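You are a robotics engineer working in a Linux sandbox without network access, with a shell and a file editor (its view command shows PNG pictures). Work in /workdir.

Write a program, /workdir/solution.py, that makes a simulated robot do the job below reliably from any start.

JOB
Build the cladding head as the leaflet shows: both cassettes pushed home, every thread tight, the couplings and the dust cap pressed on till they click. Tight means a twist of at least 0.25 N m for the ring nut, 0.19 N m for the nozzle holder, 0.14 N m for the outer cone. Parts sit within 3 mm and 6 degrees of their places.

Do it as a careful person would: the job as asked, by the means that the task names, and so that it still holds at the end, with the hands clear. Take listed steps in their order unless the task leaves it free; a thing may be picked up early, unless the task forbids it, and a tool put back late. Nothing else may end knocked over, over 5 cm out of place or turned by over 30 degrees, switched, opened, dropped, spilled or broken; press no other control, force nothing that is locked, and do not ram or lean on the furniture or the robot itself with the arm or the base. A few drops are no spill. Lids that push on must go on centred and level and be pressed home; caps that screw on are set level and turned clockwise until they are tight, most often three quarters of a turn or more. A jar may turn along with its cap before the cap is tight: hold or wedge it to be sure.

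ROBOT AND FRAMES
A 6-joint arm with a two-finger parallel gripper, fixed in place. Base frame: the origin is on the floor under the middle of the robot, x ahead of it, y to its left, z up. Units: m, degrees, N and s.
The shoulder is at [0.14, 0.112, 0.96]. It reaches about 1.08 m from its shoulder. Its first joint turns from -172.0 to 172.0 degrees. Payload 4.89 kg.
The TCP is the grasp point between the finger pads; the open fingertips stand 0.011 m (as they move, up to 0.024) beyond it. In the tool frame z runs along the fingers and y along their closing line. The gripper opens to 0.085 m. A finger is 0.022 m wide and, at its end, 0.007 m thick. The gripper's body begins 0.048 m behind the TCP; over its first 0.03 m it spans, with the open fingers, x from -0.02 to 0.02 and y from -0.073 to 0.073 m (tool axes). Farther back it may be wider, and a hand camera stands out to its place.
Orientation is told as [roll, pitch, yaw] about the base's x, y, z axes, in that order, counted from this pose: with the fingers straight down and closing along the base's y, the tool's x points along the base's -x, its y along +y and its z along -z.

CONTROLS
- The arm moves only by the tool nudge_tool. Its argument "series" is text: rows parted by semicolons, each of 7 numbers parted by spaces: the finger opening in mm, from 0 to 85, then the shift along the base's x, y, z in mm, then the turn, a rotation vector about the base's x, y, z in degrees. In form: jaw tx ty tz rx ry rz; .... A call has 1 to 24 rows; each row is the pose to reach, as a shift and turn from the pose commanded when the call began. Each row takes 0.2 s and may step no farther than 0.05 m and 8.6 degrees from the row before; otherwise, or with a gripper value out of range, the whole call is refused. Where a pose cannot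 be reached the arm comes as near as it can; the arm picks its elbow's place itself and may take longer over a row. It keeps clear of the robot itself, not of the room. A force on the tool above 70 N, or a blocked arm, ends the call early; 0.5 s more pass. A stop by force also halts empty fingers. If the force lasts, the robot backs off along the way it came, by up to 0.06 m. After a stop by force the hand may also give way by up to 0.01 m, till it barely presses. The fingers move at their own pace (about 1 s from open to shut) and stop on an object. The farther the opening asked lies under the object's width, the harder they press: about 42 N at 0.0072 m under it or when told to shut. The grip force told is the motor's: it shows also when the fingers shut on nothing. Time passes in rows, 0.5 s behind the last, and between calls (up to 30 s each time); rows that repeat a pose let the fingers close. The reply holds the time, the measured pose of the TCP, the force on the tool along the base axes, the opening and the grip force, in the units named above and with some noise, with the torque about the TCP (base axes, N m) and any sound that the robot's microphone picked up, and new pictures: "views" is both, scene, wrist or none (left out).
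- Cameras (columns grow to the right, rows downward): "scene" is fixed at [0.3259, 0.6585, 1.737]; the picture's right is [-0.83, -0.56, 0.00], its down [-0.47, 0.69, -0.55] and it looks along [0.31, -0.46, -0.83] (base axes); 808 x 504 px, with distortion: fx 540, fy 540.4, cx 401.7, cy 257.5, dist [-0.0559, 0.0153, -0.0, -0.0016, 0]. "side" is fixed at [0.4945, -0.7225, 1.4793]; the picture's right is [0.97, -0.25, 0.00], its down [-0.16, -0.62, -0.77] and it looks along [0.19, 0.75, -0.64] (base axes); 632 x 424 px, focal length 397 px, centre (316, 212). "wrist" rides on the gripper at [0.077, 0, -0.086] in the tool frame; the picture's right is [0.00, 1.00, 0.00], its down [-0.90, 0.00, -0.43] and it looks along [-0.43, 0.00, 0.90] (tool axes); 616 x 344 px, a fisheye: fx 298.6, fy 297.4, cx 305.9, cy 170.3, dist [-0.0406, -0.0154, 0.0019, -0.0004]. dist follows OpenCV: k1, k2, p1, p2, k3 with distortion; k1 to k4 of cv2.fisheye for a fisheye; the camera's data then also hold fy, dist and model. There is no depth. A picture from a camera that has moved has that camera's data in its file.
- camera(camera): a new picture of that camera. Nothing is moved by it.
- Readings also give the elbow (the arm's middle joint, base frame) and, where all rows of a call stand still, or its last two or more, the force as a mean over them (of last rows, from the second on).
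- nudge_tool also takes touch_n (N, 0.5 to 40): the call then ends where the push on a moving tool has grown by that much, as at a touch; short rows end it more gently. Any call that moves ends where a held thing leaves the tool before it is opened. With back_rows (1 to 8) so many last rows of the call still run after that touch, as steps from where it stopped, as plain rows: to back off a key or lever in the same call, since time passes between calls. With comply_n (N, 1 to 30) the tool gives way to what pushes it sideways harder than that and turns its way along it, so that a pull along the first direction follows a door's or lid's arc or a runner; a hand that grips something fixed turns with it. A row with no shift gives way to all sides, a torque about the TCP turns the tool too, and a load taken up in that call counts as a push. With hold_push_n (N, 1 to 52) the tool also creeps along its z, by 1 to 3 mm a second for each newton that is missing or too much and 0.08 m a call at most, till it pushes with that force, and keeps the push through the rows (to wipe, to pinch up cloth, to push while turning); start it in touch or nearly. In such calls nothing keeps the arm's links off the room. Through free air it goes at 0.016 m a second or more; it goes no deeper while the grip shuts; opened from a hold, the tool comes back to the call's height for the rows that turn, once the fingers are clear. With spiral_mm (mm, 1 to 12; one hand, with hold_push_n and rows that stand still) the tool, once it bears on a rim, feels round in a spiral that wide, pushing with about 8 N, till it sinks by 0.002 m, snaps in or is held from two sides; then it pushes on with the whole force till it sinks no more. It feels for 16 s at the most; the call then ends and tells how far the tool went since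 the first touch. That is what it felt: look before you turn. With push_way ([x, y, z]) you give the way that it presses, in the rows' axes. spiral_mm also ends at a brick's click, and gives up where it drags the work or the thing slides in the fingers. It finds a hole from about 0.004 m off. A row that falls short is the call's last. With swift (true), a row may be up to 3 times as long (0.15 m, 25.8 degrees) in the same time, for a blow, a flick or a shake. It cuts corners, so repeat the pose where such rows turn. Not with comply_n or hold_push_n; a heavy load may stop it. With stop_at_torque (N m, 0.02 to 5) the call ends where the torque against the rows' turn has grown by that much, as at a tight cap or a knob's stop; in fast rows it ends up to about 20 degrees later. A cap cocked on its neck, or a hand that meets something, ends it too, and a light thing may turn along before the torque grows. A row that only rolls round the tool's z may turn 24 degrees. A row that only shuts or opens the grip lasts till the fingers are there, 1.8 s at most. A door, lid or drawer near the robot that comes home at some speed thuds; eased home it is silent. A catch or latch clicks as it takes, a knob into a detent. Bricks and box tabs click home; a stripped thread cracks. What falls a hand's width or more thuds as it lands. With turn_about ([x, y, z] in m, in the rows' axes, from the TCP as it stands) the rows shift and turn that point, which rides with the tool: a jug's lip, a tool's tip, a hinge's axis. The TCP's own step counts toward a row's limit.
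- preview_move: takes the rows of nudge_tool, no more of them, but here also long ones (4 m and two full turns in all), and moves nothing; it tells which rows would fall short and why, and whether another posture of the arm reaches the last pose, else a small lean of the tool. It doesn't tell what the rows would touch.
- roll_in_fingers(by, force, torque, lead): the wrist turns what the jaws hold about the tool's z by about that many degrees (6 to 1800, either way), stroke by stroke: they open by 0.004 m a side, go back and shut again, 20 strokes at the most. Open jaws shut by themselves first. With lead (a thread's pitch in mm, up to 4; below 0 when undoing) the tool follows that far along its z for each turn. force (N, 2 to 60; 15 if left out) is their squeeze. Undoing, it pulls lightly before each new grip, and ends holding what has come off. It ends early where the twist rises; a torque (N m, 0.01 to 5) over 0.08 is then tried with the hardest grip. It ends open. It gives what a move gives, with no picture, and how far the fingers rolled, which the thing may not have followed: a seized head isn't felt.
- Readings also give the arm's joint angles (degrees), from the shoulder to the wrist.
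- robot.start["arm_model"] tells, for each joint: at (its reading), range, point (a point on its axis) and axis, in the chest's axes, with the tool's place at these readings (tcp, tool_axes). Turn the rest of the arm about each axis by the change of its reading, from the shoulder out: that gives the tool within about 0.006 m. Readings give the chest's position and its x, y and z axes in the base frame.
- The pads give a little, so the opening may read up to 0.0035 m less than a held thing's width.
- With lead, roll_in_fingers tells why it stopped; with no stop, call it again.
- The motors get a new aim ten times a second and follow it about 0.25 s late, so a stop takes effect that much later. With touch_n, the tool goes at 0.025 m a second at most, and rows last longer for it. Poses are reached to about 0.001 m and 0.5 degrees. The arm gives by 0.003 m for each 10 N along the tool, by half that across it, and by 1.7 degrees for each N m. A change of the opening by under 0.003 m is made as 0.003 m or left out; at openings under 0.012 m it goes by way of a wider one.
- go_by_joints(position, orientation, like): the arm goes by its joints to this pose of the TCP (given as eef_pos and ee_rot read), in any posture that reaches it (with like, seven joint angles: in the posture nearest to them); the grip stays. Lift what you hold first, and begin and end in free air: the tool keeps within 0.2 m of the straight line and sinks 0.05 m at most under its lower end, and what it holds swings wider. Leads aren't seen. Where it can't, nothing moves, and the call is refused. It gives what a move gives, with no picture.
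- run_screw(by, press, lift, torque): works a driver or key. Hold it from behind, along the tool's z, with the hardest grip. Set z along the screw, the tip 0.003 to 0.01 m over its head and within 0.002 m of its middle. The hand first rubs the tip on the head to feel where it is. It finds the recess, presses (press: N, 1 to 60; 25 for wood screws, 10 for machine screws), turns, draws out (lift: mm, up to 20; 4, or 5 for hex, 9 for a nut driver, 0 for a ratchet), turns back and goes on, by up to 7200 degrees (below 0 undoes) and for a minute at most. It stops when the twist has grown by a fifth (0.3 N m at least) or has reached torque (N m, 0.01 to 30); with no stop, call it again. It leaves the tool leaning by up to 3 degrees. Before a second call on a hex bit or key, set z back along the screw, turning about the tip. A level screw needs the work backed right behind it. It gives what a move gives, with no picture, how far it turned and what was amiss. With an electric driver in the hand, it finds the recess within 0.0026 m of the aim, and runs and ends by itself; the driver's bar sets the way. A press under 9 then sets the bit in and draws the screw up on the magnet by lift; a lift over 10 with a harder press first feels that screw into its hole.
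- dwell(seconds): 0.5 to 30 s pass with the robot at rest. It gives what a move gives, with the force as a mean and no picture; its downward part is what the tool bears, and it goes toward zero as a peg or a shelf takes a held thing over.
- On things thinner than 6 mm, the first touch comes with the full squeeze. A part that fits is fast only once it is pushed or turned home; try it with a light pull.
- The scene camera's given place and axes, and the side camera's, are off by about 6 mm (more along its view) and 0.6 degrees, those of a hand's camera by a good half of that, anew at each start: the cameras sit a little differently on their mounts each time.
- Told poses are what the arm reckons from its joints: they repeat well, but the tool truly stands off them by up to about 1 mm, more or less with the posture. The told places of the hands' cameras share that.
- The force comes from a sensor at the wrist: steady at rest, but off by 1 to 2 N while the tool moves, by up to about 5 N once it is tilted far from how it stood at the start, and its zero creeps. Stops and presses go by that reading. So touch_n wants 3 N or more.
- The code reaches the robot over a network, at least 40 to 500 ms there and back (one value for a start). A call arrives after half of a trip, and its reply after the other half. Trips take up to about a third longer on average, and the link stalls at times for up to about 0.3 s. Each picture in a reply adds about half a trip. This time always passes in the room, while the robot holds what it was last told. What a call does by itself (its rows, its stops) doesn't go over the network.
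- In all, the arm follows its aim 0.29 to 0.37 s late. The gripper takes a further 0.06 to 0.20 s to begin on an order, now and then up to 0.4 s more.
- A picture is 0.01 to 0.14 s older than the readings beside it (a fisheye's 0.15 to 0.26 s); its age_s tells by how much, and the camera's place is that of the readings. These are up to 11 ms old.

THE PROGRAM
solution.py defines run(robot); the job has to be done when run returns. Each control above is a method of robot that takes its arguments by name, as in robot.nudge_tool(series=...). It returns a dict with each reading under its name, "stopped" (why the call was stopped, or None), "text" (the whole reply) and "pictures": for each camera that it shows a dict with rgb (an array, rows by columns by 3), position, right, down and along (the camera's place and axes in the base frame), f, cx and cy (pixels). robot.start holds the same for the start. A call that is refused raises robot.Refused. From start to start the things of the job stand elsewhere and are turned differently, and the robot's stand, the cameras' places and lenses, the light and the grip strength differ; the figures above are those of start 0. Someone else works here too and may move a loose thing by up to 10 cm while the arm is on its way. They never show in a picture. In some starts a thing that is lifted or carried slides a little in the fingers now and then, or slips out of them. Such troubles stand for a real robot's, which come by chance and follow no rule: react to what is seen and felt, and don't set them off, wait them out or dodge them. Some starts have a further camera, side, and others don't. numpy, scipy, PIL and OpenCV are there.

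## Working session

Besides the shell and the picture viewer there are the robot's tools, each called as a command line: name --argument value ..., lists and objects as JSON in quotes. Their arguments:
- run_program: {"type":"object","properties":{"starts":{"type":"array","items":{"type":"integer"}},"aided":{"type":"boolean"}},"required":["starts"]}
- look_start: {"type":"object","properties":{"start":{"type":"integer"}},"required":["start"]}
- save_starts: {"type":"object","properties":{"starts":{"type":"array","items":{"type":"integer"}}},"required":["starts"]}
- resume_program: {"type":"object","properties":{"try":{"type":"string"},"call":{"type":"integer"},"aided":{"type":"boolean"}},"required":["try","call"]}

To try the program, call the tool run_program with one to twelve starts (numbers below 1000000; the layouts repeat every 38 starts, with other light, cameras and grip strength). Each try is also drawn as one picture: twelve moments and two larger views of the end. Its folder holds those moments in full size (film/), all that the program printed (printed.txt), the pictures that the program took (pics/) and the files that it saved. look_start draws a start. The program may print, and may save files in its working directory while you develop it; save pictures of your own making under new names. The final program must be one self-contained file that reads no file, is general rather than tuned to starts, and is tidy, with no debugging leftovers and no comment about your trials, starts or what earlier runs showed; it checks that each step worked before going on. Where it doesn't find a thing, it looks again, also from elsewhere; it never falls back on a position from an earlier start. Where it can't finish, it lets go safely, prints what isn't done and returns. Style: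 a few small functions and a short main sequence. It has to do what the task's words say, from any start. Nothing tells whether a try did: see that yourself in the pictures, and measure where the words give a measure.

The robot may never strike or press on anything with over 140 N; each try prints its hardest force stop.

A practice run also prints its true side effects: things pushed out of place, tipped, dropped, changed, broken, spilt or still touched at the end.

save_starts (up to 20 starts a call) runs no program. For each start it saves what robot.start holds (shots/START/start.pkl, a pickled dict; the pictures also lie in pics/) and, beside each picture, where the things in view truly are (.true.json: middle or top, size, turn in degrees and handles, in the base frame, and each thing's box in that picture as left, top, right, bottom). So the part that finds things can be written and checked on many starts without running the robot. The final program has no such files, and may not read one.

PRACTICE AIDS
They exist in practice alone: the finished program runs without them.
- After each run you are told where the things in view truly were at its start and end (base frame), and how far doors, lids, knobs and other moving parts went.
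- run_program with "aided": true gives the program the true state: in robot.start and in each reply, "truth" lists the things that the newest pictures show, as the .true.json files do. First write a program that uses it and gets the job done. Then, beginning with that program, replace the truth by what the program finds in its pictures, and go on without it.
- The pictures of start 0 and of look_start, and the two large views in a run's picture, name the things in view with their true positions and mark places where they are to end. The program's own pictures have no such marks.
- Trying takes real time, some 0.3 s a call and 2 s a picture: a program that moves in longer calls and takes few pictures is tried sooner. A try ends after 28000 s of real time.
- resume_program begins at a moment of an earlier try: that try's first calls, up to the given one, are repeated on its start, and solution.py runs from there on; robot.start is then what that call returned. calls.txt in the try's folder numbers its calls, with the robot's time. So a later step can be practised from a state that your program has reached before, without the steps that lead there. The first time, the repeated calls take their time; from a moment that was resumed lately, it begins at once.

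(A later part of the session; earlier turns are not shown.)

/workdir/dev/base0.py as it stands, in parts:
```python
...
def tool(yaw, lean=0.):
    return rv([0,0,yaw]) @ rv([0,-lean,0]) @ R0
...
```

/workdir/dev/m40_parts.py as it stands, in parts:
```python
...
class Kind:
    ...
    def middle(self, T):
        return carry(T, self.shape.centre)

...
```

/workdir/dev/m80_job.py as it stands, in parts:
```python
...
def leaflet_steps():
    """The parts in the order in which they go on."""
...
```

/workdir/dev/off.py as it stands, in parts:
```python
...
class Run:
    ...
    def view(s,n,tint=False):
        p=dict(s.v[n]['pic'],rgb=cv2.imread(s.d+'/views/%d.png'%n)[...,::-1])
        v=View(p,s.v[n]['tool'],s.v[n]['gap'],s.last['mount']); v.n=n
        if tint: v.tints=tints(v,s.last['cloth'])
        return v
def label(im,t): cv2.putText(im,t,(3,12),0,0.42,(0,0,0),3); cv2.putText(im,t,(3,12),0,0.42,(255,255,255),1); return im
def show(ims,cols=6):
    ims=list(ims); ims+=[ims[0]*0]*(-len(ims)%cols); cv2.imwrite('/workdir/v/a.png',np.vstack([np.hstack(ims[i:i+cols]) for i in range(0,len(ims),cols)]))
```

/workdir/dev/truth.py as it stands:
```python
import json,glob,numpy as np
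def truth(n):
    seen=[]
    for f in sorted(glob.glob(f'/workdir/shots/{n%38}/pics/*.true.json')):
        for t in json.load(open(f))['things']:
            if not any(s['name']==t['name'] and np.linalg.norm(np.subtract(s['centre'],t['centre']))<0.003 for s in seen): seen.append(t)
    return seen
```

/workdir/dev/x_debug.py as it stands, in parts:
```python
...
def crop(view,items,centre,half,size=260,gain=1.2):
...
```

```bash
cd /workdir/dev; cat m80_job.py
```

```text
# ---------------------------------------------------------------- picking up and setting down

class Changed(Trouble):
    """Things were not where the plan had them; they have been noted, and a new plan is due."""


def close_in(cell, part, grasp):
    """Looks at a part once more from close by; gives the grasp corrected by what was seen."""
    kind = part.kind
    hover, middle = shift(z=HOVER) @ grasp.start @ grasp.hold.tool, kind.middle(grasp.start)
    if cell.room(part).in_sight((hover @ cell.mount)[:3, 3], middle):
        view = cell.look_from(hover, grasp.opening)
    else:
        view = cell.gaze(middle, heading_of(middle - SHOULDER), 190)
    seen = cell.confirm(part, grasp.start, view)
    if seen is None:
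        part.lose()
        raise Changed(f"the {kind.name} is not where it was")
    part.pose = seen
    cell.note_gone([view])
    if any(other.last_seen is not None for other in cell.loose()):
        raise Changed("a neighbour has been moved")
    if norm(kind.middle(seen) - middle) > 3 or norm(turn_of(seen @ inv(grasp.start))) > 6:
        raise Changed(f"the {kind.name} lies differently")
    return grasp._replace(start=seen)


def grip(cell, part, grasp):
    """Comes down on a part and closes the fingers on it."""
    arm, hold = cell.arm, grasp.hold
    T = grasp.start @ hold.tool
    hover = shift(z=HOVER) @ T
    if norm(arm.aim[:3, 3] - hover[:3, 3]) > 5 or norm(turn_of(arm.aim @ inv(hover))) > 7:
        cell.go(hover, grasp.opening)
    arm.line(shift(z=20) @ T, step=15, rest=2, jaw=grasp.opening)
    arm.line(T, step=4, rest=2, touch_n=6)
    if arm.pose[2, 3] - T[2, 3] < 2.5:
        arm.set_jaw(hold.width - (5 if part.kind is CAP else 8), rest=2)
    if not arm.holds() or abs(arm.gap - hold.width) > 2:
        arm.set_jaw(grasp.opening, rest=2)
        arm.line(hover, step=12)
        if not part.on_body:
            part.lose()
        raise Trouble(f"the {part.kind.name} was missed")
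    cell.part, cell.grasp, cell.held, arm.clicked = part, grasp, inv(arm.pose) @ grasp.start, False
    cell.held[1, 3] -= carry(cell.held, hold.middle)[1]


def lift(cell):
    """Raises the part that has just been gripped."""
    arm, T = cell.arm, cell.grasp.start @ cell.grasp.hold.tool
    if not (arm.line(shift(z=8) @ T, step=4) and arm.line(shift(z=HOVER) @ T, step=15) and arm.holds()):
        raise Trouble(f"the {cell.part.kind.name} did not come along")


def look_in_hand(cell, T):
    """Takes the held part to a pose and corrects its place in the hand if it has slid."""
    view = cell.look_from(T @ inv(cell.held))
    if not cell.arm.holds():
        raise Trouble(f"the {cell.part.kind.name} slipped out")
    assumed, frame = view.tool @ cell.held, view.tool @ pose(carry(cell.held, cell.grasp.hold.middle))
    seen = fit(cell.part.kind.shape, assumed, [view], np.array([2, .3, 2, .5, 3, .5]), frame, [view.hand], WIDE_REACHES)
    change = seen @ inv(assumed) @ frame
    slide, swing = (change - frame)[:3, 3], turn_of(inv(frame) @ change)
    # One picture tells little along its line of sight: there, the most nearly upright slide is taken.
    sight, weights = unit(frame[:3, 3] - view.eye), np.array([2, 2, .1])
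    slide -= sight * (sight @ (weights * slide)) / (sight @ (weights * sight) + .2)
    slid = pose(slide * (norm(slide) > 1.2)) @ frame @ turn(swing * (norm(swing) > 6.5))
    cell.held = inv(view.tool) @ slid @ inv(frame) @ assumed


def let_go(cell, back):
    """Opens the fingers, draws the hand back by a vector and gives a view from there."""
    cell.part.pose, cell.part = cell.arm.pose @ cell.held, None
    cell.arm.set_jaw(cell.grasp.hold.width + 7, rest=2)
    cell.arm.line(pose(back) @ cell.arm.aim, step=12, rest=3, views="wrist")
    return cell.view()


def leave_on_table(cell):
    """Lets go of the held part and notes how it comes to rest."""
    part, view = cell.part, let_go(cell, HOVER * Z)
    part.on_body, part.moves = False, part.moves + 1
    seen = cell.confirm(part, part.kind.settled(part.pose), view)
    if seen is None:
        part.lose()
    else:
        part.pose = seen


def set_down(cell, goal):
    look_in_hand(cell, shift(z=HOVER) @ goal)
    cell.arm.line(shift(z=10) @ goal @ inv(cell.held), step=15, rest=2)
    cell.arm.line(shift(z=-4) @ goal @ inv(cell.held), step=1.5, touch_n=3.5)
    leave_on_table(cell)


def set_aside(cell):
    lift(cell)
    set_down(cell, cell.grasp.goal)


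def draw_in(cell):
    cell.arm.line(pose((cell.grasp.goal - cell.grasp.start)[:3, 3]) @ cell.arm.aim, step=5, rest=2)
    leave_on_table(cell)


# ---------------------------------------------------------------- planning

GOOD = -1.2
Move = namedtuple("Move", "score part grasp finish")


def move_aside(cell, part, room, start):
    """The move that takes a part to a handier place on the table."""
    far_out = part.kind is CARRIER and norm(start[:2, 3] - SHOULDER[:2]) > 1045
    grasp = plan_drag(room, start) if far_out else plan_staging(room, part.kind, start, cell.free_spots(part))
    return Move(score_of(grasp), part, grasp, draw_in if far_out else set_aside)


def move_to_seat(cell, part, room, start, stops=3):
    """The first of the moves that bring a part to its seat, scored by the hardest of them."""
    offsets = np.outer((0, 5, part.stand_off / 2, part.stand_off), cell.way(part))
    grasp = plan_fitting(room, part.kind, start, cell.body @ part.seat, offsets)
    direct = Move(score_of(grasp), part, grasp, put_on)
    aside = move_aside(cell, part, room, start) if direct.score < GOOD and stops and part.moves < 6 else None
    if score_of(aside) > direct.score + .5:
        after = move_to_seat(cell, part, room, part.kind.settled(aside.grasp.goal), stops - 1)
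        return max(direct, aside._replace(score=min(aside.score, after.score) - .5), key=score_of)
    return direct


def with_room_made(cell, part, plan):
    """The plan's move for a part, or the moving of a neighbour if that makes it much easier."""
    moves = [plan(cell, part, cell.room(part), part.pose)]
    ends = [part.kind.middle(part.pose), carry(cell.body, part.seat[:3, 3] + part.entry * part.way)]
    distances = {other: norm(other.kind.middle(other.pose) - ends, axis=1).min() - other.kind.shape.radius
                 for other in cell.loose() if other is not part and other.pose is not None and other.moves < 3}
    for other in sorted(distances, key=distances.get)[:5]:
        if max(map(score_of, moves)) < GOOD and distances[other] < 130:
            aside = move_aside(cell, other, cell.room(other), other.pose)
            if aside.grasp:
                after = plan(cell, part, cell.room(part, other), part.pose)
                last_resort = -20 - distances[other] / 50
                moves.append(aside._replace(score=max(min(aside.score, after.score) - .6, last_resort)))
    move = max(moves, key=score_of)
    if move.grasp is None:
        raise Trouble(f"no way to get hold of the {part.kind.name}")
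    return move


def in_the_way(cell, part, other):
    """Whether another part stands where this one has to slide in."""
    path = [carry(cell.body @ pose(far * part.way) @ part.seat, part.kind.shape.skin) for far in (30, part.stand_off)]
    return cKDTree(np.vstack(path)).query(carry(other.pose, other.kind.shape.skin))[0].min() < 5


def about_to_be_shut_in(cell, part, other):
    """Whether another part, which will be hard to get at in its turn, gets harder with this one on the body."""
    def room_before(later):
        return cell.room(other, fitted=cell.parts[:cell.parts.index(later)])

    if other.moves > 1 or norm(carry(inv(cell.body), other.kind.middle(other.pose))[:2]) > 190:
        return False
    if other.outlook is None or other.outlook[0] is not other.pose:
        other.outlook = other.pose, move_to_seat(cell, other, room_before(other), other.pose).score
    if other.outlook[1] > GOOD:
        return False
    now, later = (move_aside(cell, other, room, other.pose).score
                  for room in (cell.room(other), room_before(cell.parts[cell.parts.index(part) + 1])))
    return now > max(later, other.outlook[1]) + .4


def next_move(cell, part):
    """What to move next so as to get this part to its seat."""
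    for other in cell.loose():
        if other is not part and other.pose is not None:
            if in_the_way(cell, part, other) or about_to_be_shut_in(cell, part, other):
                return with_room_made(cell, other, move_aside)
    return with_room_made(cell, part, move_to_seat)


def sort_jets(cell):
    """Gives the standing jets to the sockets that come first, which are the harder ones to reach."""
    jets = [part for part in cell.loose() if part.kind is JET and part.pose is not None]
    for jet, T in zip(jets, sorted((jet.pose for jet in jets), key=lambda T: T[2, 2] < .9)):
        jet.pose = T


# ---------------------------------------------------------------- putting parts on

LEAD = 1.5
PLACE_TOLERANCE = 3.


def left_to_go(cell):
    return (cell.arm.pose @ cell.held - cell.grasp.goal)[:3, 3] @ cell.way(cell.part)


def line_up(cell, twist=0):
    """Brings the held part to just before its opening."""
    part, way, goal = cell.part, cell.way(cell.part), cell.grasp.goal @ turn(twist * Z)
    look_in_hand(cell, pose(part.stand_off * way) @ goal)
    cell.arm.line(pose(part.entry * way) @ goal @ inv(cell.held), step=8, rest=2)


def insert(cell):
    """Slides the held part to its seat, feeling for the opening where it catches."""
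    arm, part, way = cell.arm, cell.part, cell.way(cell.part)
    for twist in (2, -2, 0):
        for feeling in (False, True) * 3:
            if not arm.holds():
                raise Trouble(f"the {part.kind.name} slipped out")
            if left_to_go(cell) < part.slack:
                return
            if feeling:
                arm.feel_for_hole(-way, 9)
            else:
                arm.line(pose(-(left_to_go(cell) + 2.5) * way) @ arm.aim, step=2 + part.entry / 60, touch_n=4)
        arm.line(pose((part.stand_off - left_to_go(cell)) * way) @ arm.aim, step=6)
        line_up(cell, twist * (part.kind is CARRIER))
    raise Trouble(f"the {part.kind.name} doesn't go on")


def push(arm, way, force):
    """Pushes on in short steps till something clicks or the force has grown by so much, then eases off."""
    start, before = arm.aim, arm.force
    for _ in range(int(force / 2)):
        if arm.clicked or (before - arm.force) @ way > force:
            break
        arm.line(pose(1.5 * way) @ arm.aim, rest=1)
    arm.line(pose(way * ((arm.pose - start)[:3, 3] @ way)) @ start, rest=1)


def screw_down(cell):
    """Turns the held part till it twice running takes well over its torque."""
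    arm, part, grasp = cell.arm, cell.part, cell.grasp
    sunk, stops = max(0., -left_to_go(cell) - 1), 0
    while stops < 2 and sunk < part.depth + 5 * LEAD:
        torque = part.torque * (1.45 if sunk < part.depth + 2 * LEAD else 1.2)
        reply = arm.roll(by=720, force=15, torque=torque, lead=LEAD)
        sunk += LEAD * reply["fingers rolled"] / 360
        stops = stops * (reply["fingers rolled"] < 60) + 1 if reply["stopped"] else 0
        place = shift(z=-min(sunk, part.depth)) @ grasp.goal
        arm.line(place @ inv(cell.held), jaw=grasp.hold.width + 14, rest=3)
    return stops == 2


def press_till_click(cell, part, home):
    """Presses a part down with shut fingers, in ever wider little circles if it is cocked."""
    arm, room, choices = cell.arm, cell.room(part), []
    for lean in (0, 10, 20):
        tool = tool_at((0, 0, part.kind.shape.skin[:, 2].max()), 0, lean) @ shift(z=-fingertip(0))
        score, place = best_pose(room, spun(part.kind, home), tool, 0, FROM_ABOVE)
        choices += [] if score is None else [(score - lean / 30, place @ tool)]
    if not choices:
        raise Trouble(f"no room to press the {part.kind.name}")
    T = max(choices, key=lambda choice: choice[0])[1]
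    cell.go(shift(z=35) @ T, jaw=0, rest=2)
    arm.line(shift(z=16) @ T, rest=2)
    touched = not arm.line(shift(z=-4) @ T, step=2, touch_n=4)
    for radius, force in ((0, 24), (1, 26), (2, 28), (2, 34), (3, 40)):
        if touched and not arm.clicked and arm.pose[2, 3] - T[2, 3] > -1.5:
            middle = shift(z=arm.pose[2, 3] - T[2, 3]) @ T
            circle = [pose(radius * turn(angle * Z)[:3, 0]) @ middle for angle in range(0, 361, 30)]
            arm.follow(circle + [middle], hold_push_n=force, push_way=[0, 0, -1])
    height = arm.pose[2, 3] - T[2, 3]
    arm.line(shift(z=40) @ T, step=15)
    return arm.clicked or (touched and abs(height) < 1.2)


def look_at_seat(cell, part, home, view=None):
    """Notes where a part stands on its way home, from more sides if in doubt; gives how far it has to go."""
    best, middle = NOTHING, part.kind.middle(home)
    inward = heading_of((cell.body[:3, 3] - middle) * (1, 1, 0) + 5 * cell.body[:3, 0])
    for twist in (None, 0, 70, -70)[view is None:]:
        view = view if twist is None else cell.gaze(middle, inward + twist, 190, lean=15)
        best = max(best, cell.sighting_on_body(part, home, view), key=lambda sighting: sighting.score)
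        if best.score > .8 and (best.pose - home)[:3, 3] @ cell.way(part) < PLACE_TOLERANCE:
            break
    if best.score < .7:
        part.lose(middle)
        return np.inf
    part.pose, part.on_body = best.pose, True
    return (best.pose - home)[:3, 3] @ cell.way(part)


def fasten(cell):
    """Makes the held part fast at its seat, lets go of it and checks it."""
    arm, part, way = cell.arm, cell.part, cell.way(cell.part)
    home = pose(cell.home(part)[:3, 3], cell.grasp.goal[:3, :3])
    loose = part.torque and not screw_down(cell)
    if part.kind in (LENS, WINDOW, CAP):
        push(arm, -way, 14)
    view, part.on_body = let_go(cell, max(part.stand_off, 40) * way), True
    if part.clicks:
        if not (arm.clicked or press_till_click(cell, part, home)):
            look_at_seat(cell, part, home)
            raise Trouble(f"the {part.kind.name} did not click")
    elif look_at_seat(cell, part, home, view) > PLACE_TOLERANCE or loose:
        raise Trouble(f"the {part.kind.name} is not home")
    part.pose, part.fitted = home, True


def put_on(cell):
    lift(cell)
    line_up(cell)
    insert(cell)
    fasten(cell)


def put_right(cell, part):
    """Takes hold of a part that is on the body but not home, and works it further on."""
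    move = move_to_seat(cell, part, cell.room(part), part.pose, stops=0)
    if move.grasp is None:
        raise Trouble(f"no way to get hold of the {part.kind.name}")
    grip(cell, part, move.grasp._replace(goal=pose(move.grasp.goal[:3, 3], move.grasp.start[:3, :3])))
    cell.arm.feel_for_hole(-cell.way(part), 9)
    insert(cell)
    fasten(cell)


def put_back(cell):
    """Sets the held part down where it was taken, or at a free spot if it was taken from the body."""
    part, goal = cell.part, cell.grasp.start
    if part.on_body:
        goals = [T for tilt in part.kind.tilts for T in places_to_rest(part.kind, tilt, cell.free_spots(part))]
        _, goal = best_pose(cell.room(), goals, inv(cell.held), cell.grasp.hold.width + 7, FROM_ABOVE)
    if goal is None:
        raise Trouble(f"no place to set the {part.kind.name} down")
    set_down(cell, goal)


def recover(cell):
    """Leaves the hand empty: puts back what it holds, or notes where that has gone."""
    arm, part = cell.arm, cell.part
    if part and arm.holds():
        put_back(cell)
    elif part:
        place, home = part.kind.middle(arm.pose @ cell.held), pose(cell.home(part)[:3, 3], cell.grasp.goal[:3, :3])
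        cell.part = None
        part.lose(place)
        arm.set_jaw(cell.grasp.hold.width + 7)
        if norm(np.cross(place - part.kind.middle(home), cell.way(part))) < 15:
            look_at_seat(cell, part, home)


# ---------------------------------------------------------------- the job

def leaflet_steps():
    """The parts in the order in which they go on."""
    def on_post(kind, height, top=168, **more):
        return Part(kind, shift(z=height), top + 4 - height, **more)

    return [*(Part(kind, shift(-38, 0, SLOTS[kind.colour]), 64, -X) for kind in (LENS, WINDOW)),
            *(Part(kind, PORTS[kind.colour] @ shift(z=-9.5), 14, slack=3, depth=4.5, clicks=True) for kind in COUPLINGS),
            on_post(INSULATOR, 66),
            on_post(JACKET, 76),
            on_post(SPACER, 98),
            on_post(CARRIER, 107.4),
            on_post(DIFFUSER, 131.7),
            on_post(NUT, 150.5, depth=8.8, torque=.25),
            on_post(HOLDER, 162, slack=1.5, depth=4.5, torque=.19),
            on_post(INNER, 177.4, top=186),
            on_post(OUTER, 182.5, top=216, depth=4.5, torque=.14),
            *(Part(JET, shift(z=107.4) @ socket @ shift(z=-15), 19, socket[:3, 2]) for socket in SOCKETS),
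            on_post(CAP, 207.2, top=216, slack=4, clicks=True)]


def advance(cell, part):
    """Makes one move towards having a part on the body: puts it on, or first moves it or another aside."""
    if part.on_body:
        return put_right(cell, part)
    cell.search(part)
    sort_jets(cell)
    move = next_move(cell, part)
    grip(cell, move.part, close_in(cell, move.part, move.grasp))
    move.finish(cell)


def install(cell, part):
    """Gets one part onto the body, trying again after what goes wrong."""
    failures = 0
    for _ in range(30):
        try:
            recover(cell)
            advance(cell, part)
        except Trouble as trouble:
            failures += not isinstance(trouble, Changed)
            if failures > 7:
                raise
        if part.fitted:
            return
    raise Trouble(f"the {part.kind.name} could not be taken")


def build(cell):
    cell.survey()
    for part in cell.parts:
        install(cell, part)


def withdraw(cell):
    recover(cell)
    if cell.body is not None:
        cell.go(cell.body @ tool_at((-200, 0, 330), 0), jaw=85, rest=2)


def run(robot):
    cell = Cell(robot, leaflet_steps())
    try:
        build(cell)
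        print("The cladding head is built.")
    except (Trouble, robot.Refused) as trouble:
        print(f"Stopped: {trouble}. Not done: {', '.join(part.kind.name for part in cell.parts if not part.fitted)}.")
    with suppress(Trouble, robot.Refused):
        withdraw(cell)
```

```bash
cd /workdir/dev; cat x_debug.py x_patches.py off.py cstat.py sheet.py sim.py e2.py; ls ../runs | tail -20
```

```text
# ================================================================ development aids (not part of the final program)
import pickle, time, os, traceback
np.set_printoptions(precision=2, suppress=True, linewidth=200)
ONLY = None
TRACE = open('trace.txt', 'w'); EVENTS = []; IMS = []; G = {}
def log(*a): print(*a, file=TRACE, flush=True)
def d6(T): return np.r_[T[:3, 3], turn_of(T)]
PLAIN = ('clock','eef_pos','ee_rot','wrist_force','mean force','wrist_torque','finger_gap','finger_force','joint angles','elbow',"joints allow a turn about the tool's z of",'chest position','chest axes')
class Proxy:
    def __init__(s, robot, n=0): s.r=robot; s.start=robot.start; s.Refused=robot.Refused; s.n=n; s.clock=0; s.pics=0
    def __getattr__(s, name):
        f=getattr(s.r,name)
        def g(**kw):
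            c=G.get('c'); spy='truth' in s.start and c and c.part and name=='nudge_tool' and G.get('spy')
            if spy: kw['views']='wrist'
            try: r=f(**kw)
            except s.Refused as e: log('      REFUSED', name, kw, e); raise
            s.n+=1; s.clock=r.get('clock',0); s.pics+=bool(r.get('pictures'))
            extra=[l for l in r['text'].split('\n') if l.split(':')[0] not in PLAIN+('stops so far',)]
            opt=' '.join('%s=%s'%(k,v) for k,v in kw.items() if k not in ('series','views','push_way'))
            F=np.array(r['wrist_force'])
            line=' | '.join(extra).replace("; the commanded pose now lies on the row's line, as far along as the tool got",'').replace('the force on the tool changed by as much as was asked','touch')
            log('      %s[%d] %s %s p %s gap %.1f/%s g %.0f F %s %s'%('!' if extra else ' ',s.n,name[:5],opt,np.round(1000*np.array(r['eef_pos']),1),1000*r['finger_gap'],kw.get('series','-').split()[0][:4],r['finger_force'],F,line))
            if spy:
                B=pose(1000*np.array(r['eef_pos']),Rotation.from_euler('xyz',r['ee_rot'],degrees=True).as_matrix())@DOWN; k=c.part.kind; m=k.middle(B@c.held)
                for t in r.get('truth',[]):
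                    if t['name']==k.name and norm(1000*np.array(t['centre'])-m)<25: log('         TRUE off',1000*np.array(t['centre'])-m,'tilt',t['tilt'],'yaw',t['yaw'],'belief tilt %.1f'%angle_between((B@c.held)[:3,2],Z),'hand heading %.0f'%heading_of(B[:3,2]))
            return r
        return g
def crop(view,items,centre,half,size=260,gain=1.2):
    d=unit(centre-view.eye); r=unit(np.cross(d,view.pose[:3,1])); u=np.cross(r,d)
    g=np.linspace(-half,half,size); A,B=np.meshgrid(g,-g)
    im=np.clip(sample(view.rgb,view.project(centre+A[...,None]*r+B[...,None]*u))*gain,0,255).astype(np.uint8)[...,::-1].copy()
    for k,(sh,T) in enumerate(items):
        P=carry(T,sh.edge_points[sh.outline(carry(inv(T),view.eye))])-view.eye
        P=P[P@d>1]; P=P*(norm(centre-view.eye)/(P@d))[:,None]
        for x,y in zip(P@r,P@u): cv2.circle(im,(int(round(((x+half)/(2*half)*(size-1))*4)),int(round(((half-y)/(2*half)*(size-1))*4))),2,[(0,255,0),(255,0,255),(0,255,255)][k%3],-1,cv2.LINE_AA,2)
    return im
def snap(view,kind,T,label):
    im=crop(view,[(kind.shape,T)],kind.middle(T),kind.shape.radius*1.15+10); label='%d %s'%(view.n,label)
    cv2.putText(im,label,(3,12),0,0.42,(0,0,0),3); cv2.putText(im,label,(3,12),0,0.42,(255,255,255),1)
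    os.makedirs('snaps',exist_ok=True); cv2.imwrite('snaps/%03d_%04d.jpg'%(len(IMS),view.n),im); IMS.append(1)
def state(c):
    return dict(mount=c.mount,body=c.body,leaflet=c.leaflet,cloth=c.cloth,spots=c.spots,rack=c.rack.pose,held=c.held,part=None if c.part is None else c.parts.index(c.part),
                parts=[{k:v for k,v in vars(p).items() if k not in ('kind','seat','way','entry','slack','outlook','depth','torque','clicks','stand_off')} for p in c.parts],aim=c.arm.aim,jaw=c.arm.jaw,n=c.arm.robot.n,clock=c.arm.robot.clock)
def restore(c,s):
    c.mount,c.body,c.leaflet,c.cloth,c.spots,c.rack.pose=(s[k] for k in ('mount','body','leaflet','cloth','spots','rack'))
    for p,d in zip(c.parts,s['parts']): vars(p).update(d)
    c.arm.aim,c.arm.jaw,c.arm.robot.n=s['aim'],s['jaw'],s['n']
def event(tag,view,**kw): EVENTS.append(dict(tag=tag,view=view.n,state=state(G['c']),**kw))
def patch(owner,name):
    def deco(f):
        orig=globals()[name] if owner is None else getattr(owner,name)
        def g(*a,**k): return f(orig,*a,**k)
        if owner is None: globals()[name]=g
        else: setattr(owner,name,g)
    return deco
def lean(T): return '%.0f%s'%(angle_between(T[:3,2],-Z),'u' if T[2,0]>0 else 'd')
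def where(c,p,T=None):
    T=p.pose if T is None else T
    return 'None' if T is None else '(%.0f %.0f %.1f t%.0f h%.0f)'%(*p.kind.middle(T),angle_between(T[:3,2],Z),heading_of(T[:3,2 if abs(T[2,2])<.9 else 0]))
exec(open('/workdir/dev/x_patches.py').read())
@patch(Cell,'view')
def _(orig,c):
    v=orig(c); v.n=c.arm.robot.n; EVENTS.append(dict(tag='view',view=v.n,tool=v.tool,gap=c.arm.gap,pic={k:x for k,x in c.arm.reply['pictures']['wrist'].items() if k!='rgb'}))
    os.makedirs('views',exist_ok=True); cv2.imwrite('views/%d.png'%v.n,v.rgb.astype(np.uint8)[...,::-1]); return v
@patch(Cell,'survey')
def _(orig,c):
    if c.arm.reply['clock']>1:
        import glob
        for f in sorted(glob.glob('/workdir/runs/*/state*.pkl'),reverse=True):
            s=pickle.load(open(f,'rb'))
            if abs(s.get('clock',c.arm.reply['clock'])-c.arm.reply['clock'])<.5 and norm((s['aim']-c.arm.pose)[:3,3])<2.5: log('RESUMED',f); return restore(c,s)
        raise SystemExit('no state')
    t=time.process_time(); orig(c); log('SURVEY %.0fs body'%(time.process_time()-t),d6(c.body),'mount',d6(inv(NOMINAL_MOUNT)@c.mount),'leaf',d6(inv(c.body)@c.leaflet)[[0,1,5]],'rack',where(c,c.rack))
    for p in c.parts: log('   ',p.kind.name,where(c,p))
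@patch(Cell,'take_stock')
def _(orig,c,views,grid,least):
    before=[p.pose for p in c.parts]; r=c.rack.pose; EVENTS.append(dict(tag='stock',view=views[-1].n,views=[v.n for v in views],state=state(c),grid=grid[[0,-1]][:,[0,-1]],shape=grid.shape,least=least)); orig(c,views,grid,least)
    if r is None: return
    log('  STOCK of %d views'%len(views),'rack',where(c,c.rack))
    for p,T in zip(c.parts,before):
        if T is not p.pose or T is None:
            log('  SEARCHED',p.kind.name,where(c,p))
            if p.pose is not None: snap(min(views,key=lambda v:norm(v.eye-p.kind.middle(p.pose))),p.kind,p.pose,'found')
@patch(Part,'lose')
def _(orig,p,*a): log('  LOST',p.kind.name,traceback.extract_stack()[-3].name); orig(p,*a)
@patch(Cell,'confirm')
def _(orig,c,part,T,view):
    seen=orig(c,part,T,view); k=part.kind; S=T if seen is None else seen; event('confirm',view,part=c.parts.index(part),T=T,seen=seen)
    m=edge_match(k.shape,S,view,[view.hand]); l=c.lookout([view],subject=carry(T,k.shape.skin[::9])).likeness(k,S,[0])[0]
    log('  confirm',k.name,'NO' if seen is None else k.middle(seen)-k.middle(T),turn_of(S@inv(T)),'match %.2f like %.2f'%(m,l)); snap(view,k,S,'conf %s %.2f %.2f'%('NO'*(seen is None),m,l)); return seen
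@patch(None,'next_move')
def _(orig,c,part):
    t=time.process_time(); EVENTS.append(dict(tag='plan',view=c.arm.robot.n,state=state(c),part=c.parts.index(part))); m=orig(c,part); g=m.grasp
    log(' PLAN %.1fs'%(time.process_time()-t),m.part.kind.name,'seat' if m.finish is put_on else 'ASIDE '+where(c,m.part,g.goal),'%.2f'%m.score,'%.2f'%g.score,lean(g.start@g.hold.tool),lean(g.goal@g.hold.tool),'w %.0f open %.0f'%(g.hold.width,g.opening),'from',where(c,m.part)); return m
@patch(None,'look_in_hand')
def _(orig,c,T):
    h=c.held; orig(c,T); v=c.view(); k=c.part.kind; event('hand',v,before=h,middle=c.grasp.hold.middle); A=v.tool@h; frame=v.tool@pose(carry(h,c.grasp.hold.middle))
    seen=fit(k.shape,A,[v],np.array([2,.3,2,.5,3,.5]),frame,[v.hand],WIDE_REACHES); m=edge_match(k.shape,seen,v,[v.hand])
    log('  in hand',d6(inv(frame)@seen@inv(A)@frame),'match %.2f'%m,'' if np.allclose(h,c.held,atol=1e-3) else 'CHANGED %s'%d6(inv(frame)@v.tool@c.held@inv(A)@frame)); snap(v,k,v.tool@c.held,'hand %.2f'%m)
@patch(None,'left_to_go')
def _(orig,c):
    r=orig(c)
    if G.get('left')!=r: log('   left %.1f'%r,d6(inv(c.grasp.goal)@c.arm.pose@c.held))
    G['left']=r; return r
@patch(Cell,'sighting_on_body')
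def _(orig,c,part,home,view):
    r=orig(c,part,home,view); event('seated',view,part=c.parts.index(part),home=home); S=home if r.pose is None else r.pose; off=(S-home)[:3,3]@c.way(part)
    log('  seated',part.kind.name,'%.2f'%off,'score %.2f'%r.score); snap(view,part.kind,S,'seat %.1f s%.2f'%(off,r.score)); return r
@patch(None,'advance')
def _(orig,c,part):
    try: orig(c,part)
    except Trouble as e:
        log('  TROUBLE',repr(e))
        if not isinstance(e,Changed): print('  trouble at %d:'%c.arm.robot.n,e)
        raise
@patch(None,'install')
def _(orig,c,part):
    if part.fitted or (ONLY and c.parts.index(part) not in ONLY): return
    i=c.parts.index(part); log('== %d %s call %d t %.0f'%(i,part.kind.name,c.arm.robot.n,c.arm.robot.clock)); pickle.dump(state(c),open('state%d.pkl'%i,'wb')); orig(c,part)
@patch(None,'build')
def _(orig,c): G['c']=c; orig(c)
@patch(None,'run')
def _(orig,robot):
    t=time.time(); p=Proxy(robot)
    try: orig(p)
    except Exception: log(traceback.format_exc()); raise
    finally: pickle.dump(EVENTS,open('events.pkl','wb')); print('calls',p.n,'clock %.0f real %.0f cpu %.0f'%(p.clock,time.time()-t,time.process_time()))
@patch(None,'line_up')
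def _(orig,c,*a): G['spy']=True; orig(c,*a)
@patch(None,'fasten')
def _(orig,c): G['spy']=False; orig(c)
import pickle,sys,time,json,glob,os
for m in sorted(glob.glob('/workdir/dev/m[0-9]*.py')): exec(compile(open(m).read(),m,'exec'))
exec(open('/workdir/dev/truth.py').read())
_s=open('/workdir/dev/tools.py').read(); exec(_s[_s.index('np.set_printoptions'):_s.index('def fit_dims')])
class R_: pass
def logviews(path,mount=NOMINAL_MOUNT):
    out=[]
    for e in pickle.load(open(path,'rb')):
        r=R_(); r.start=e['r']; a=Arm(r); v=View(e['pic'],a.pose,a.gap,mount); v.tag=e['tag']; v.e=e; out.append(v)
    return out
def bgr(v): return np.clip(v.rgb,0,255).astype(np.uint8)[...,::-1].copy()
def d6(T): return np.r_[T[:3,3],turn_of(T)]
def draw(v,items,im=None):
    im=bgr(v) if im is None else im
    for k,(sh,T) in enumerate(items):
        for x,y in v.project(carry(T,sh.edge_points[sh.outline(carry(inv(T),v.eye))])): cv2.circle(im,(int(x*4),int(y*4)),2,(0,255,0),-1,cv2.LINE_AA,2)
    return im
STARTS=(1,4,6,14,15,22,23,30)
NAMES='STEEL DARK WHITE YELLOW ORANGE RED GREEN BLUE BROWN BRASS COPPER GLASS CLOTH'.split()
def load_start(n):
    body,M=pickle.load(open('/workdir/dev/cal.pkl','rb'))[n]
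    return body,logviews(f'/workdir/runs/016_start{n}/log.pkl',M)
def render_full(shape,T,v):
    eye=carry(inv(T),v.eye); f=np.flatnonzero(shape.fronts(eye)); f=f[np.argsort(-norm(shape.faces[f].mean(1)-eye,axis=1))]
    im=np.full(v.rgb.shape[:2],255,np.uint8)
    for q,c in zip(np.round(v.project(carry(T,shape.faces[f]))*8).astype(np.int32),shape.colours[f]): cv2.fillConvexPoly(im,q,int(c),shift=3)
    return im
_s=open('/workdir/dev/x_debug.py').read(); exec(_s[_s.index('def crop'):_s.index('def snap')]); exec(_s[_s.index('def restore'):_s.index('def event')])
class Run:
    def __init__(s,name):
        s.d=glob.glob(f'/workdir/runs/{name}')[0]; s.events=pickle.load(open(s.d+'/events.pkl','rb')); s.v={e['view']:e for e in s.events if e['tag']=='view'}
        s.last=[e for e in s.events if 'state' in e][-1]['state']
    def cell(s,state):
        if isinstance(state,int): state=pickle.load(open(f'{s.d}/state{state}.pkl','rb'))
        r=R_(); r.start=pickle.load(open('/workdir/shots/0/start.pkl','rb')); c=Cell(r,leaflet_steps()); restore(c,state)
        c.held=state['held']; c.part=None if state['part'] is None else c.parts[state['part']]; return c
    def view(s,n,tint=False):
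        p=dict(s.v[n]['pic'],rgb=cv2.imread(s.d+'/views/%d.png'%n)[...,::-1])
        v=View(p,s.v[n]['tool'],s.v[n]['gap'],s.last['mount']); v.n=n
        if tint: v.tints=tints(v,s.last['cloth'])
        return v
def label(im,t): cv2.putText(im,t,(3,12),0,0.42,(0,0,0),3); cv2.putText(im,t,(3,12),0,0.42,(255,255,255),1); return im
def show(ims,cols=6):
    ims=list(ims); ims+=[ims[0]*0]*(-len(ims)%cols); cv2.imwrite('/workdir/v/a.png',np.vstack([np.hstack(ims[i:i+cols]) for i in range(0,len(ims),cols)]))
import sys,glob,re
pat,what=sys.argv[1],sys.argv[2]
for d in sorted(sum((glob.glob(f'/workdir/runs/{p}') for p in pat.split(',')),[])):
    try: s=open(d+'/trace.txt').read()
    except: continue
    for sec in re.split(r'\n(?= PLAN)',s):
        head=sec.split('\n')[0]
        if not re.search(what,head) or ' seat ' not in head: continue
        out=[d.split('/')[-1].replace('_start','/'),head.split()[2][:5],' '.join(re.findall(r'\d+[du] \d+[du]',head))]; last=None
        for l in sec.split('\n')[1:]:
            if l.startswith('=='): break
            if 'in hand' in l: v=[float(x) for x in re.findall(r'-?\d+\.\d*',l)]; out.append('H(%.1f,%.1f,%.1f t%.1f m%.2f%s)'%(v[0],v[1],v[2],v[4],v[6],' C' if 'CHANGED' in l else ''))
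            elif l.startswith('   left'):
                v=[float(x) for x in re.findall(r'-?\d+\.\d*',l)]
                t='%.1f(%.1f,%.1f)'%(v[0],v[1],v[2])
                if t!=last: out.append(t)
                last=t
            elif 'spiral' in l: out.append('S')
            elif 'hold_push' in l: out.append('P'+re.search(r'hold_push_n=(\d+)',l).group(1)+'*'*('snap' in l)+'!'*('70 N (' in l))
            elif 'snap' in l: out.append('*')
            elif 'TROUBLE' in l: out.append('TR '+l.split('(')[1][:30])
            elif 'seated' in l: out.append('seat '+' '.join(l.split()[-3::2]))
        g=re.findall(r' g (\d+) ',sec); print(*out,'g',g[5] if len(g)>5 else '')
import sys,glob,cv2,numpy as np
d=sys.argv[1]; a,b=int(sys.argv[2]),int(sys.argv[3]); cols=int(sys.argv[4]) if len(sys.argv)>4 else 6
d=glob.glob(f'/workdir/runs/{d}')[0]
ims=[cv2.imread(f) for f in sorted(glob.glob(d+'/snaps/*.jpg')) if a<=int(f[-8:-4])<=b]
ims+=[ims[0]*0]*(-len(ims)%cols)
cv2.imwrite('/workdir/v/a.png',np.vstack([np.hstack(ims[i:i+cols]) for i in range(0,len(ims),cols)]))
exec(open('/workdir/dev/off.py').read())
cv2.setNumThreads(1)
def offline_cell(body,leaf,rp,P):
    r=R_(); r.start=pickle.load(open('/workdir/shots/0/start.pkl','rb')); c=Cell(r,leaflet_steps()); c.body,c.leaflet,c.rack.pose=body,leaf,rp
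    for p,T in zip(c.parts,P): p.pose=c.in_rack(T) if p.kind is JET else T
    c.spots=carry(body,[(x,y,0) for x in range(-230,330,25) for y in range(-560,560,25)])[:,:2]
    return c
def lean(T): return '%.0f%s'%(angle_between(T[:3,2],-Z),'u' if T[2,0]>0 else 'd')
def simulate(c):
    out=[]
    for part in c.parts:
        moves=[]
        for _ in range(8):
            sort_jets(c)
            try: _,p,g,seat=next_move(c,part); seat=seat is put_on
            except Trouble as e: out.append('FAIL '+str(e)); break
            if g.score<-.5 or not seat: out.append(('' if seat else 'STAGE ')+p.kind.name.split()[0 if p.kind not in (JET,CARRIER,NUT) else 1][:6]+' %.1f'%g.score+(' %s/%s'%(lean(g.start@g.hold.tool),lean(g.goal@g.hold.tool)) if g.score<0 or not seat else ''))
            if seat: part.pose=g.goal; break
            p.pose=p.kind.settled(g.goal); p.moves+=1
        part.fitted=part.on_body=True; part.pose=c.home(part)
    return out
def from_truth(n):
    body=pickle.load(open('/workdir/dev/bodies.pkl','rb'))[n]; body=body[0] if isinstance(body,tuple) else body
    yaw=heading_of(body[:3,0])
    if abs(yaw)<10: body=shift(round(body[0,3]/25)*25,round(body[1,3]/25)*25,740)
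    else: body=shift(body[0,3],body[1,3],740)@turn(np.sign(yaw)*45*Z)
    tr=truth(n); P=[]; extra=iter([(-200,-200),(-200,300),(-220,50),(-220,-100),(-220,150),(-220,-300)])
    for p in leaflet_steps():
        k=p.kind; t=next((t for t in tr if t['name']==k.name),None)
        if t is None: P.append(k.grounded(body@shift(*next(extra)))); continue
        tr.remove(t); R=turn((t['yaw']+(180 if t['tilt']>45 else 90 if k.period==360 else 0))*Z)@turn(t['tilt']*Y)
        P.append(pose(1000*np.array(t['centre'])-k.middle(R))@R)
        if k.lift(P[-1])<1.5: P[-1]=k.grounded(P[-1])
    return body,body@shift(175),body@shift(0,-330),P
if __name__=='__main__':
    for n in map(int,sys.argv[1:]):
        t=time.time(); out=simulate(offline_cell(*(pickle.load(open(f'/tmp/found{n}.pkl','rb')) if os.path.exists(f'/tmp/found{n}.pkl') else from_truth(n)))); print(n,'%.0fs'%(time.time()-t),' | '.join(out),flush=True)
@patch(Arm,'set_jaw')
def _(orig,a,jaw,**k): return orig(a,0 if 7<jaw<8.5 and G['c'].parts[2].fitted else jaw,**k)
016_start4
016_start6
017_start0
018_start1
018_start14
018_start22
018_start30
018_start4
018_start6
019_start1
020_start1
020_start15
020_start18
020_start24
020_start28
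020_start30
021_start18
021_start30
021_start6
022_start1
```

```bash
cd /workdir; python3 dev/cstat.py '020*,021*' coupling; grep -n "TROUBLE\|LOST" runs/020*/trace.txt runs/021*/trace.txt | cut -c1-170
```

```text
020/1 red 30u 60d H(-0.5,-0.0,0.5 t-0.8 m0.68) 14.0(-0.2,-0.2) 6.9(-0.2,0.3) S -0.5(0.1,0.8) P24* g 20
020/1 blue 40d 50u H(-0.6,-0.1,-0.2 t2.3 m0.55) 13.7(-0.4,0.1) 5.5(0.0,-0.1) S -1.5(-1.0,0.1) P24 P26* g 22
020/1 green 35d 55u H(-0.8,0.1,0.2 t2.5 m0.63) 13.4(-0.3,-0.5) 5.2(0.1,0.0) S -2.1(1.7,-0.9) P24* g 22
020/15 red 35d 55u H(-0.2,-0.0,-0.1 t-0.0 m0.69) 13.4(-0.1,-0.1) 5.0(0.2,-0.4) S -0.6(0.9,0.4) P24* g 28
020/15 blue 35d 55u H(-0.7,0.1,-0.0 t1.8 m0.66) 14.2(-0.4,0.5) 5.4(0.1,0.1) S -2.5(-0.4,0.4) P24 P26* g 28
020/15 green 35d 55u H(-0.7,0.1,0.0 t1.9 m0.68) 13.5(-0.4,0.5) 5.1(0.3,0.2) S -2.0(2.2,0.2) P24* g 29
020/18 red 30d 60u TR 'the red coupling was missed') g 0
020/18 red 45d 45u H(-1.6,0.1,-0.8 t0.3 m0.40 C) 14.3(-0.3,0.1) 4.0(-0.8,0.1) S -4.4(0.5,-0.2) P24* g 25
020/18 blue 45d 45u H(-1.5,0.1,-0.6 t0.3 m0.51 C) 14.3(-0.0,0.1) 5.4(-0.5,0.2) S -4.0(0.0,-0.2) P24* g 23
020/18 green 35d 55u H(-1.1,0.0,0.1 t2.5 m0.55 C) 13.7(-0.2,-0.1) 3.8(-0.4,-0.1) S -4.5(-2.6,-0.2) P24 P26 P28*! g 22
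020/24 red 30d 60u H(0.0,0.2,-0.3 t-0.3 m0.76) 13.8(0.2,-0.2) 6.6(-0.1,0.0) S 0.5(0.2,-0.1) P24* g 21
020/24 blue 45u 45d H(-0.5,0.2,0.7 t-0.2 m0.69) 13.7(0.3,0.4) 6.7(0.3,-0.2) S 0.9(0.0,-0.4) P24* g 23
020/24 green 35d 55u H(-0.6,0.1,0.1 t2.1 m0.51) 14.2(0.1,0.0) 4.2(0.1,0.0) S -2.2(-0.7,-0.4) P24* g 23
020/28 red 45d 45u TR 'the red coupling lies differe g 
020/28 red 45d 45u H(-1.5,0.0,-0.5 t1.8 m0.39 C) 14.2(-0.1,0.0) 4.8(-0.6,-0.1) S -2.3(-0.9,-0.3) P24* g 22
020/28 blue 40d 50u H(-1.0,0.0,-0.1 t2.0 m0.48 C) 14.3(-0.1,0.0) 4.9(-0.1,-0.3) S -2.6(1.2,-0.9) P24* g 21
020/28 green 35d 55u H(-0.8,0.1,-0.1 t1.9 m0.56 C) 13.5(0.2,-0.3) 3.4(0.3,0.3) S -3.4(3.2,-0.6) P24* g 21
020/30 red 40d 50u TR 'the red coupling lies differe g 
020/30 red 45d 45u H(-1.1,-0.1,-0.1 t3.2 m0.49 C) 13.3(-0.5,0.5) 6.3(-1.1,0.3) S -2.9(0.3,-0.4) P24* g 19
020/30 blue 40d 50u H(-0.4,0.1,0.7 t4.8 m0.49) 13.5(-0.0,-0.1) 9.1(-0.1,-0.4) S 2.9(3.8,0.2) seat 2.73 0.33 seat 2.46 0.20 seat 2.86 0.28 TR 'the blue coupling did not cli TR 'the blue coupling was not fou TR 'the blue coupling was not fou TR 'the blue coupling was not fou TR 'the blue coupling was not fou TR 'the blue coupling was not fou TR 'the blue coupling was not fou TR 'the blue coupling was not fou g 22
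021/18 red 35d 55u H(-1.1,0.1,-0.1 t1.9 m0.57 C) 13.9(0.4,0.2) 5.5(0.3,0.2) S -1.3(0.7,0.3) P24* g 21
021/18 blue 45d 45u H(-1.4,-0.0,-0.6 t0.8 m0.43 C) 14.2(0.0,0.2) 5.1(-0.8,-0.1) S -2.2(-0.8,0.3) P24 P26* g 34
021/18 green 35d 55u H(-0.9,0.1,0.1 t2.4 m0.57 C) 13.5(0.6,-0.1) 5.6(0.4,-0.0) S -1.2(0.1,-0.3) P24* g 34
021/30 red 40d 50u TR 'the red coupling lies differe g 
021/30 red 45d 45u TR 'the red coupling slipped out' g 24
021/30 red 45d 45u H(-1.6,0.0,-0.7 t1.4 m0.38 C) 13.9(-0.2,-0.3) 6.6(0.0,-0.4) S -3.0(-4.8,0.0) P24 P26 P28* g 24
021/30 blue 40d 50u TR 'the blue coupling slipped out g 33
021/30 blue 40d 50u H(-0.6,0.0,0.6 t2.9 m0.51) 14.4(-0.3,0.3) 7.6(-0.9,-0.0) S 0.3(-1.1,0.1) P24* g 32
021/30 green 35d 55u H(-0.7,0.1,0.4 t3.5 m0.58) 14.4(-0.5,-0.0) 6.5(-1.3,-0.1) S 0.1(-1.0,-0.1) P24 P26* g 32
021/6 red 50d 40u TR 'the red coupling lies differe g 
runs/020_start1/trace.txt:79:  LOST window cassette close_in
runs/020_start1/trace.txt:80:  TROUBLE Changed('the window cassette is not where it was')
runs/020_start1/trace.txt:195:  TROUBLE Trouble('the insulator ring slipped out')
runs/020_start1/trace.txt:196:  LOST insulator ring recover
runs/020_start1/trace.txt:368:  TROUBLE Trouble('the arm was stopped on its way')
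runs/020_start1/trace.txt:371:  TROUBLE Trouble('the arm was stopped on its way')
runs/020_start1/trace.txt:374:  TROUBLE Trouble('the arm was stopped on its way')
runs/020_start1/trace.txt:377:  TROUBLE Trouble('the arm was stopped on its way')
runs/020_start1/trace.txt:380:  TROUBLE Trouble('the arm was stopped on its way')
runs/020_start1/trace.txt:383:  TROUBLE Trouble('the arm was stopped on its way')
runs/020_start1/trace.txt:386:  TROUBLE Trouble('the arm was stopped on its way')
runs/020_start1/trace.txt:389:  TROUBLE Trouble('the arm was stopped on its way')
runs/020_start15/trace.txt:336:  TROUBLE Trouble('the inner cone did not come along')
runs/020_start15/trace.txt:337:  LOST inner cone recover
runs/020_start18/trace.txt:51:  LOST blue coupling leave_on_table
runs/020_start18/trace.txt:130:  LOST red coupling grip
runs/020_start18/trace.txt:131:  TROUBLE Trouble('the red coupling was missed')
runs/020_start24/trace.txt:316:  LOST nozzle holder close_in
runs/020_start24/trace.txt:317:  TROUBLE Changed('the nozzle holder is not where it was')
runs/020_start28/trace.txt:137:  TROUBLE Changed('the red coupling lies differently')
runs/020_start28/trace.txt:321:  TROUBLE Trouble('the ring nut slipped out')
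runs/020_start28/trace.txt:322:  LOST ring nut recover
runs/020_start30/trace.txt:59:  TROUBLE Trouble('the powder jet did not come along')
runs/020_start30/trace.txt:60:  LOST powder jet recover
runs/020_start30/trace.txt:119:  TROUBLE Changed('the red coupling lies differently')
runs/020_start30/trace.txt:161:  LOST blue coupling leave_on_table
runs/020_start30/trace.txt:196:  LOST blue coupling look_at_seat
runs/020_start30/trace.txt:197:  TROUBLE Trouble('the blue coupling did not click')
runs/020_start30/trace.txt:233:  TROUBLE Trouble('the blue coupling was not found')
runs/020_start30/trace.txt:264:  TROUBLE Trouble('the blue coupling was not found')
runs/020_start30/trace.txt:295:  TROUBLE Trouble('the blue coupling was not found')
runs/020_start30/trace.txt:326:  TROUBLE Trouble('the blue coupling was not found')
runs/020_start30/trace.txt:357:  TROUBLE Trouble('the blue coupling was not found')
runs/020_start30/trace.txt:388:  TROUBLE Trouble('the blue coupling was not found')
runs/020_start30/trace.txt:419:  TROUBLE Trouble('the blue coupling was not found')
runs/021_start30/trace.txt:38:  TROUBLE Changed('the red coupling lies differently')
runs/021_start30/trace.txt:48:  TROUBLE Trouble('the red coupling slipped out')
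runs/021_start30/trace.txt:49:  LOST red coupling recover
runs/021_start30/trace.txt:128:  LOST blue coupling leave_on_table
runs/021_start30/trace.txt:144:  TROUBLE Trouble('the blue coupling slipped out')
runs/021_start30/trace.txt:145:  LOST blue coupling recover
runs/021_start30/trace.txt:201:  LOST green coupling leave_on_table
runs/021_start6/trace.txt:40:  TROUBLE Changed('the red coupling lies differently')
runs/021_start6/trace.txt:163:  TROUBLE Trouble('no way to get hold of the red coupling')
runs/021_start6/trace.txt:164:  TROUBLE Trouble('no way to get hold of the red coupling')
runs/021_start6/trace.txt:165:  TROUBLE Trouble('no way to get hold of the red coupling')
runs/021_start6/trace.txt:166:  TROUBLE Trouble('no way to get hold of the red coupling')
runs/021_start6/trace.txt:167:  TROUBLE Trouble('no way to get hold of the red coupling')
runs/021_start6/trace.txt:168:  TROUBLE Trouble('no way to get hold of the red coupling')
runs/021_start6/trace.txt:169:  TROUBLE Trouble('no way to get hold of the red coupling')
runs/021_start6/trace.txt:170:  TROUBLE Trouble('no way to get hold of the red coupling')
```

```bash
cd /workdir; cat > /tmp/a.py <<'E'
exec(open('/workdir/dev/off.py').read())
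ims=[]
for name in ('021_start18','021_start30'):
    r=Run(name)
    for e in r.events:
        if e['tag']=='hand' and e['state']['part'] in (2,3,4):
            v=r.view(e['view']); k=leaflet_steps()[e['state']['part']].kind; A=v.tool@e['before']
            ims.append(label(crop(v,[],k.middle(A),20,size=300),'%s %d'%(name,e['view'])))
            ims.append(crop(v,[(k.shape,A)],k.middle(A),20,size=300))
show(ims[:24],6)
E
OMP_NUM_THREADS=1 python3 /tmp/a.py
```

```text
(no output)
```

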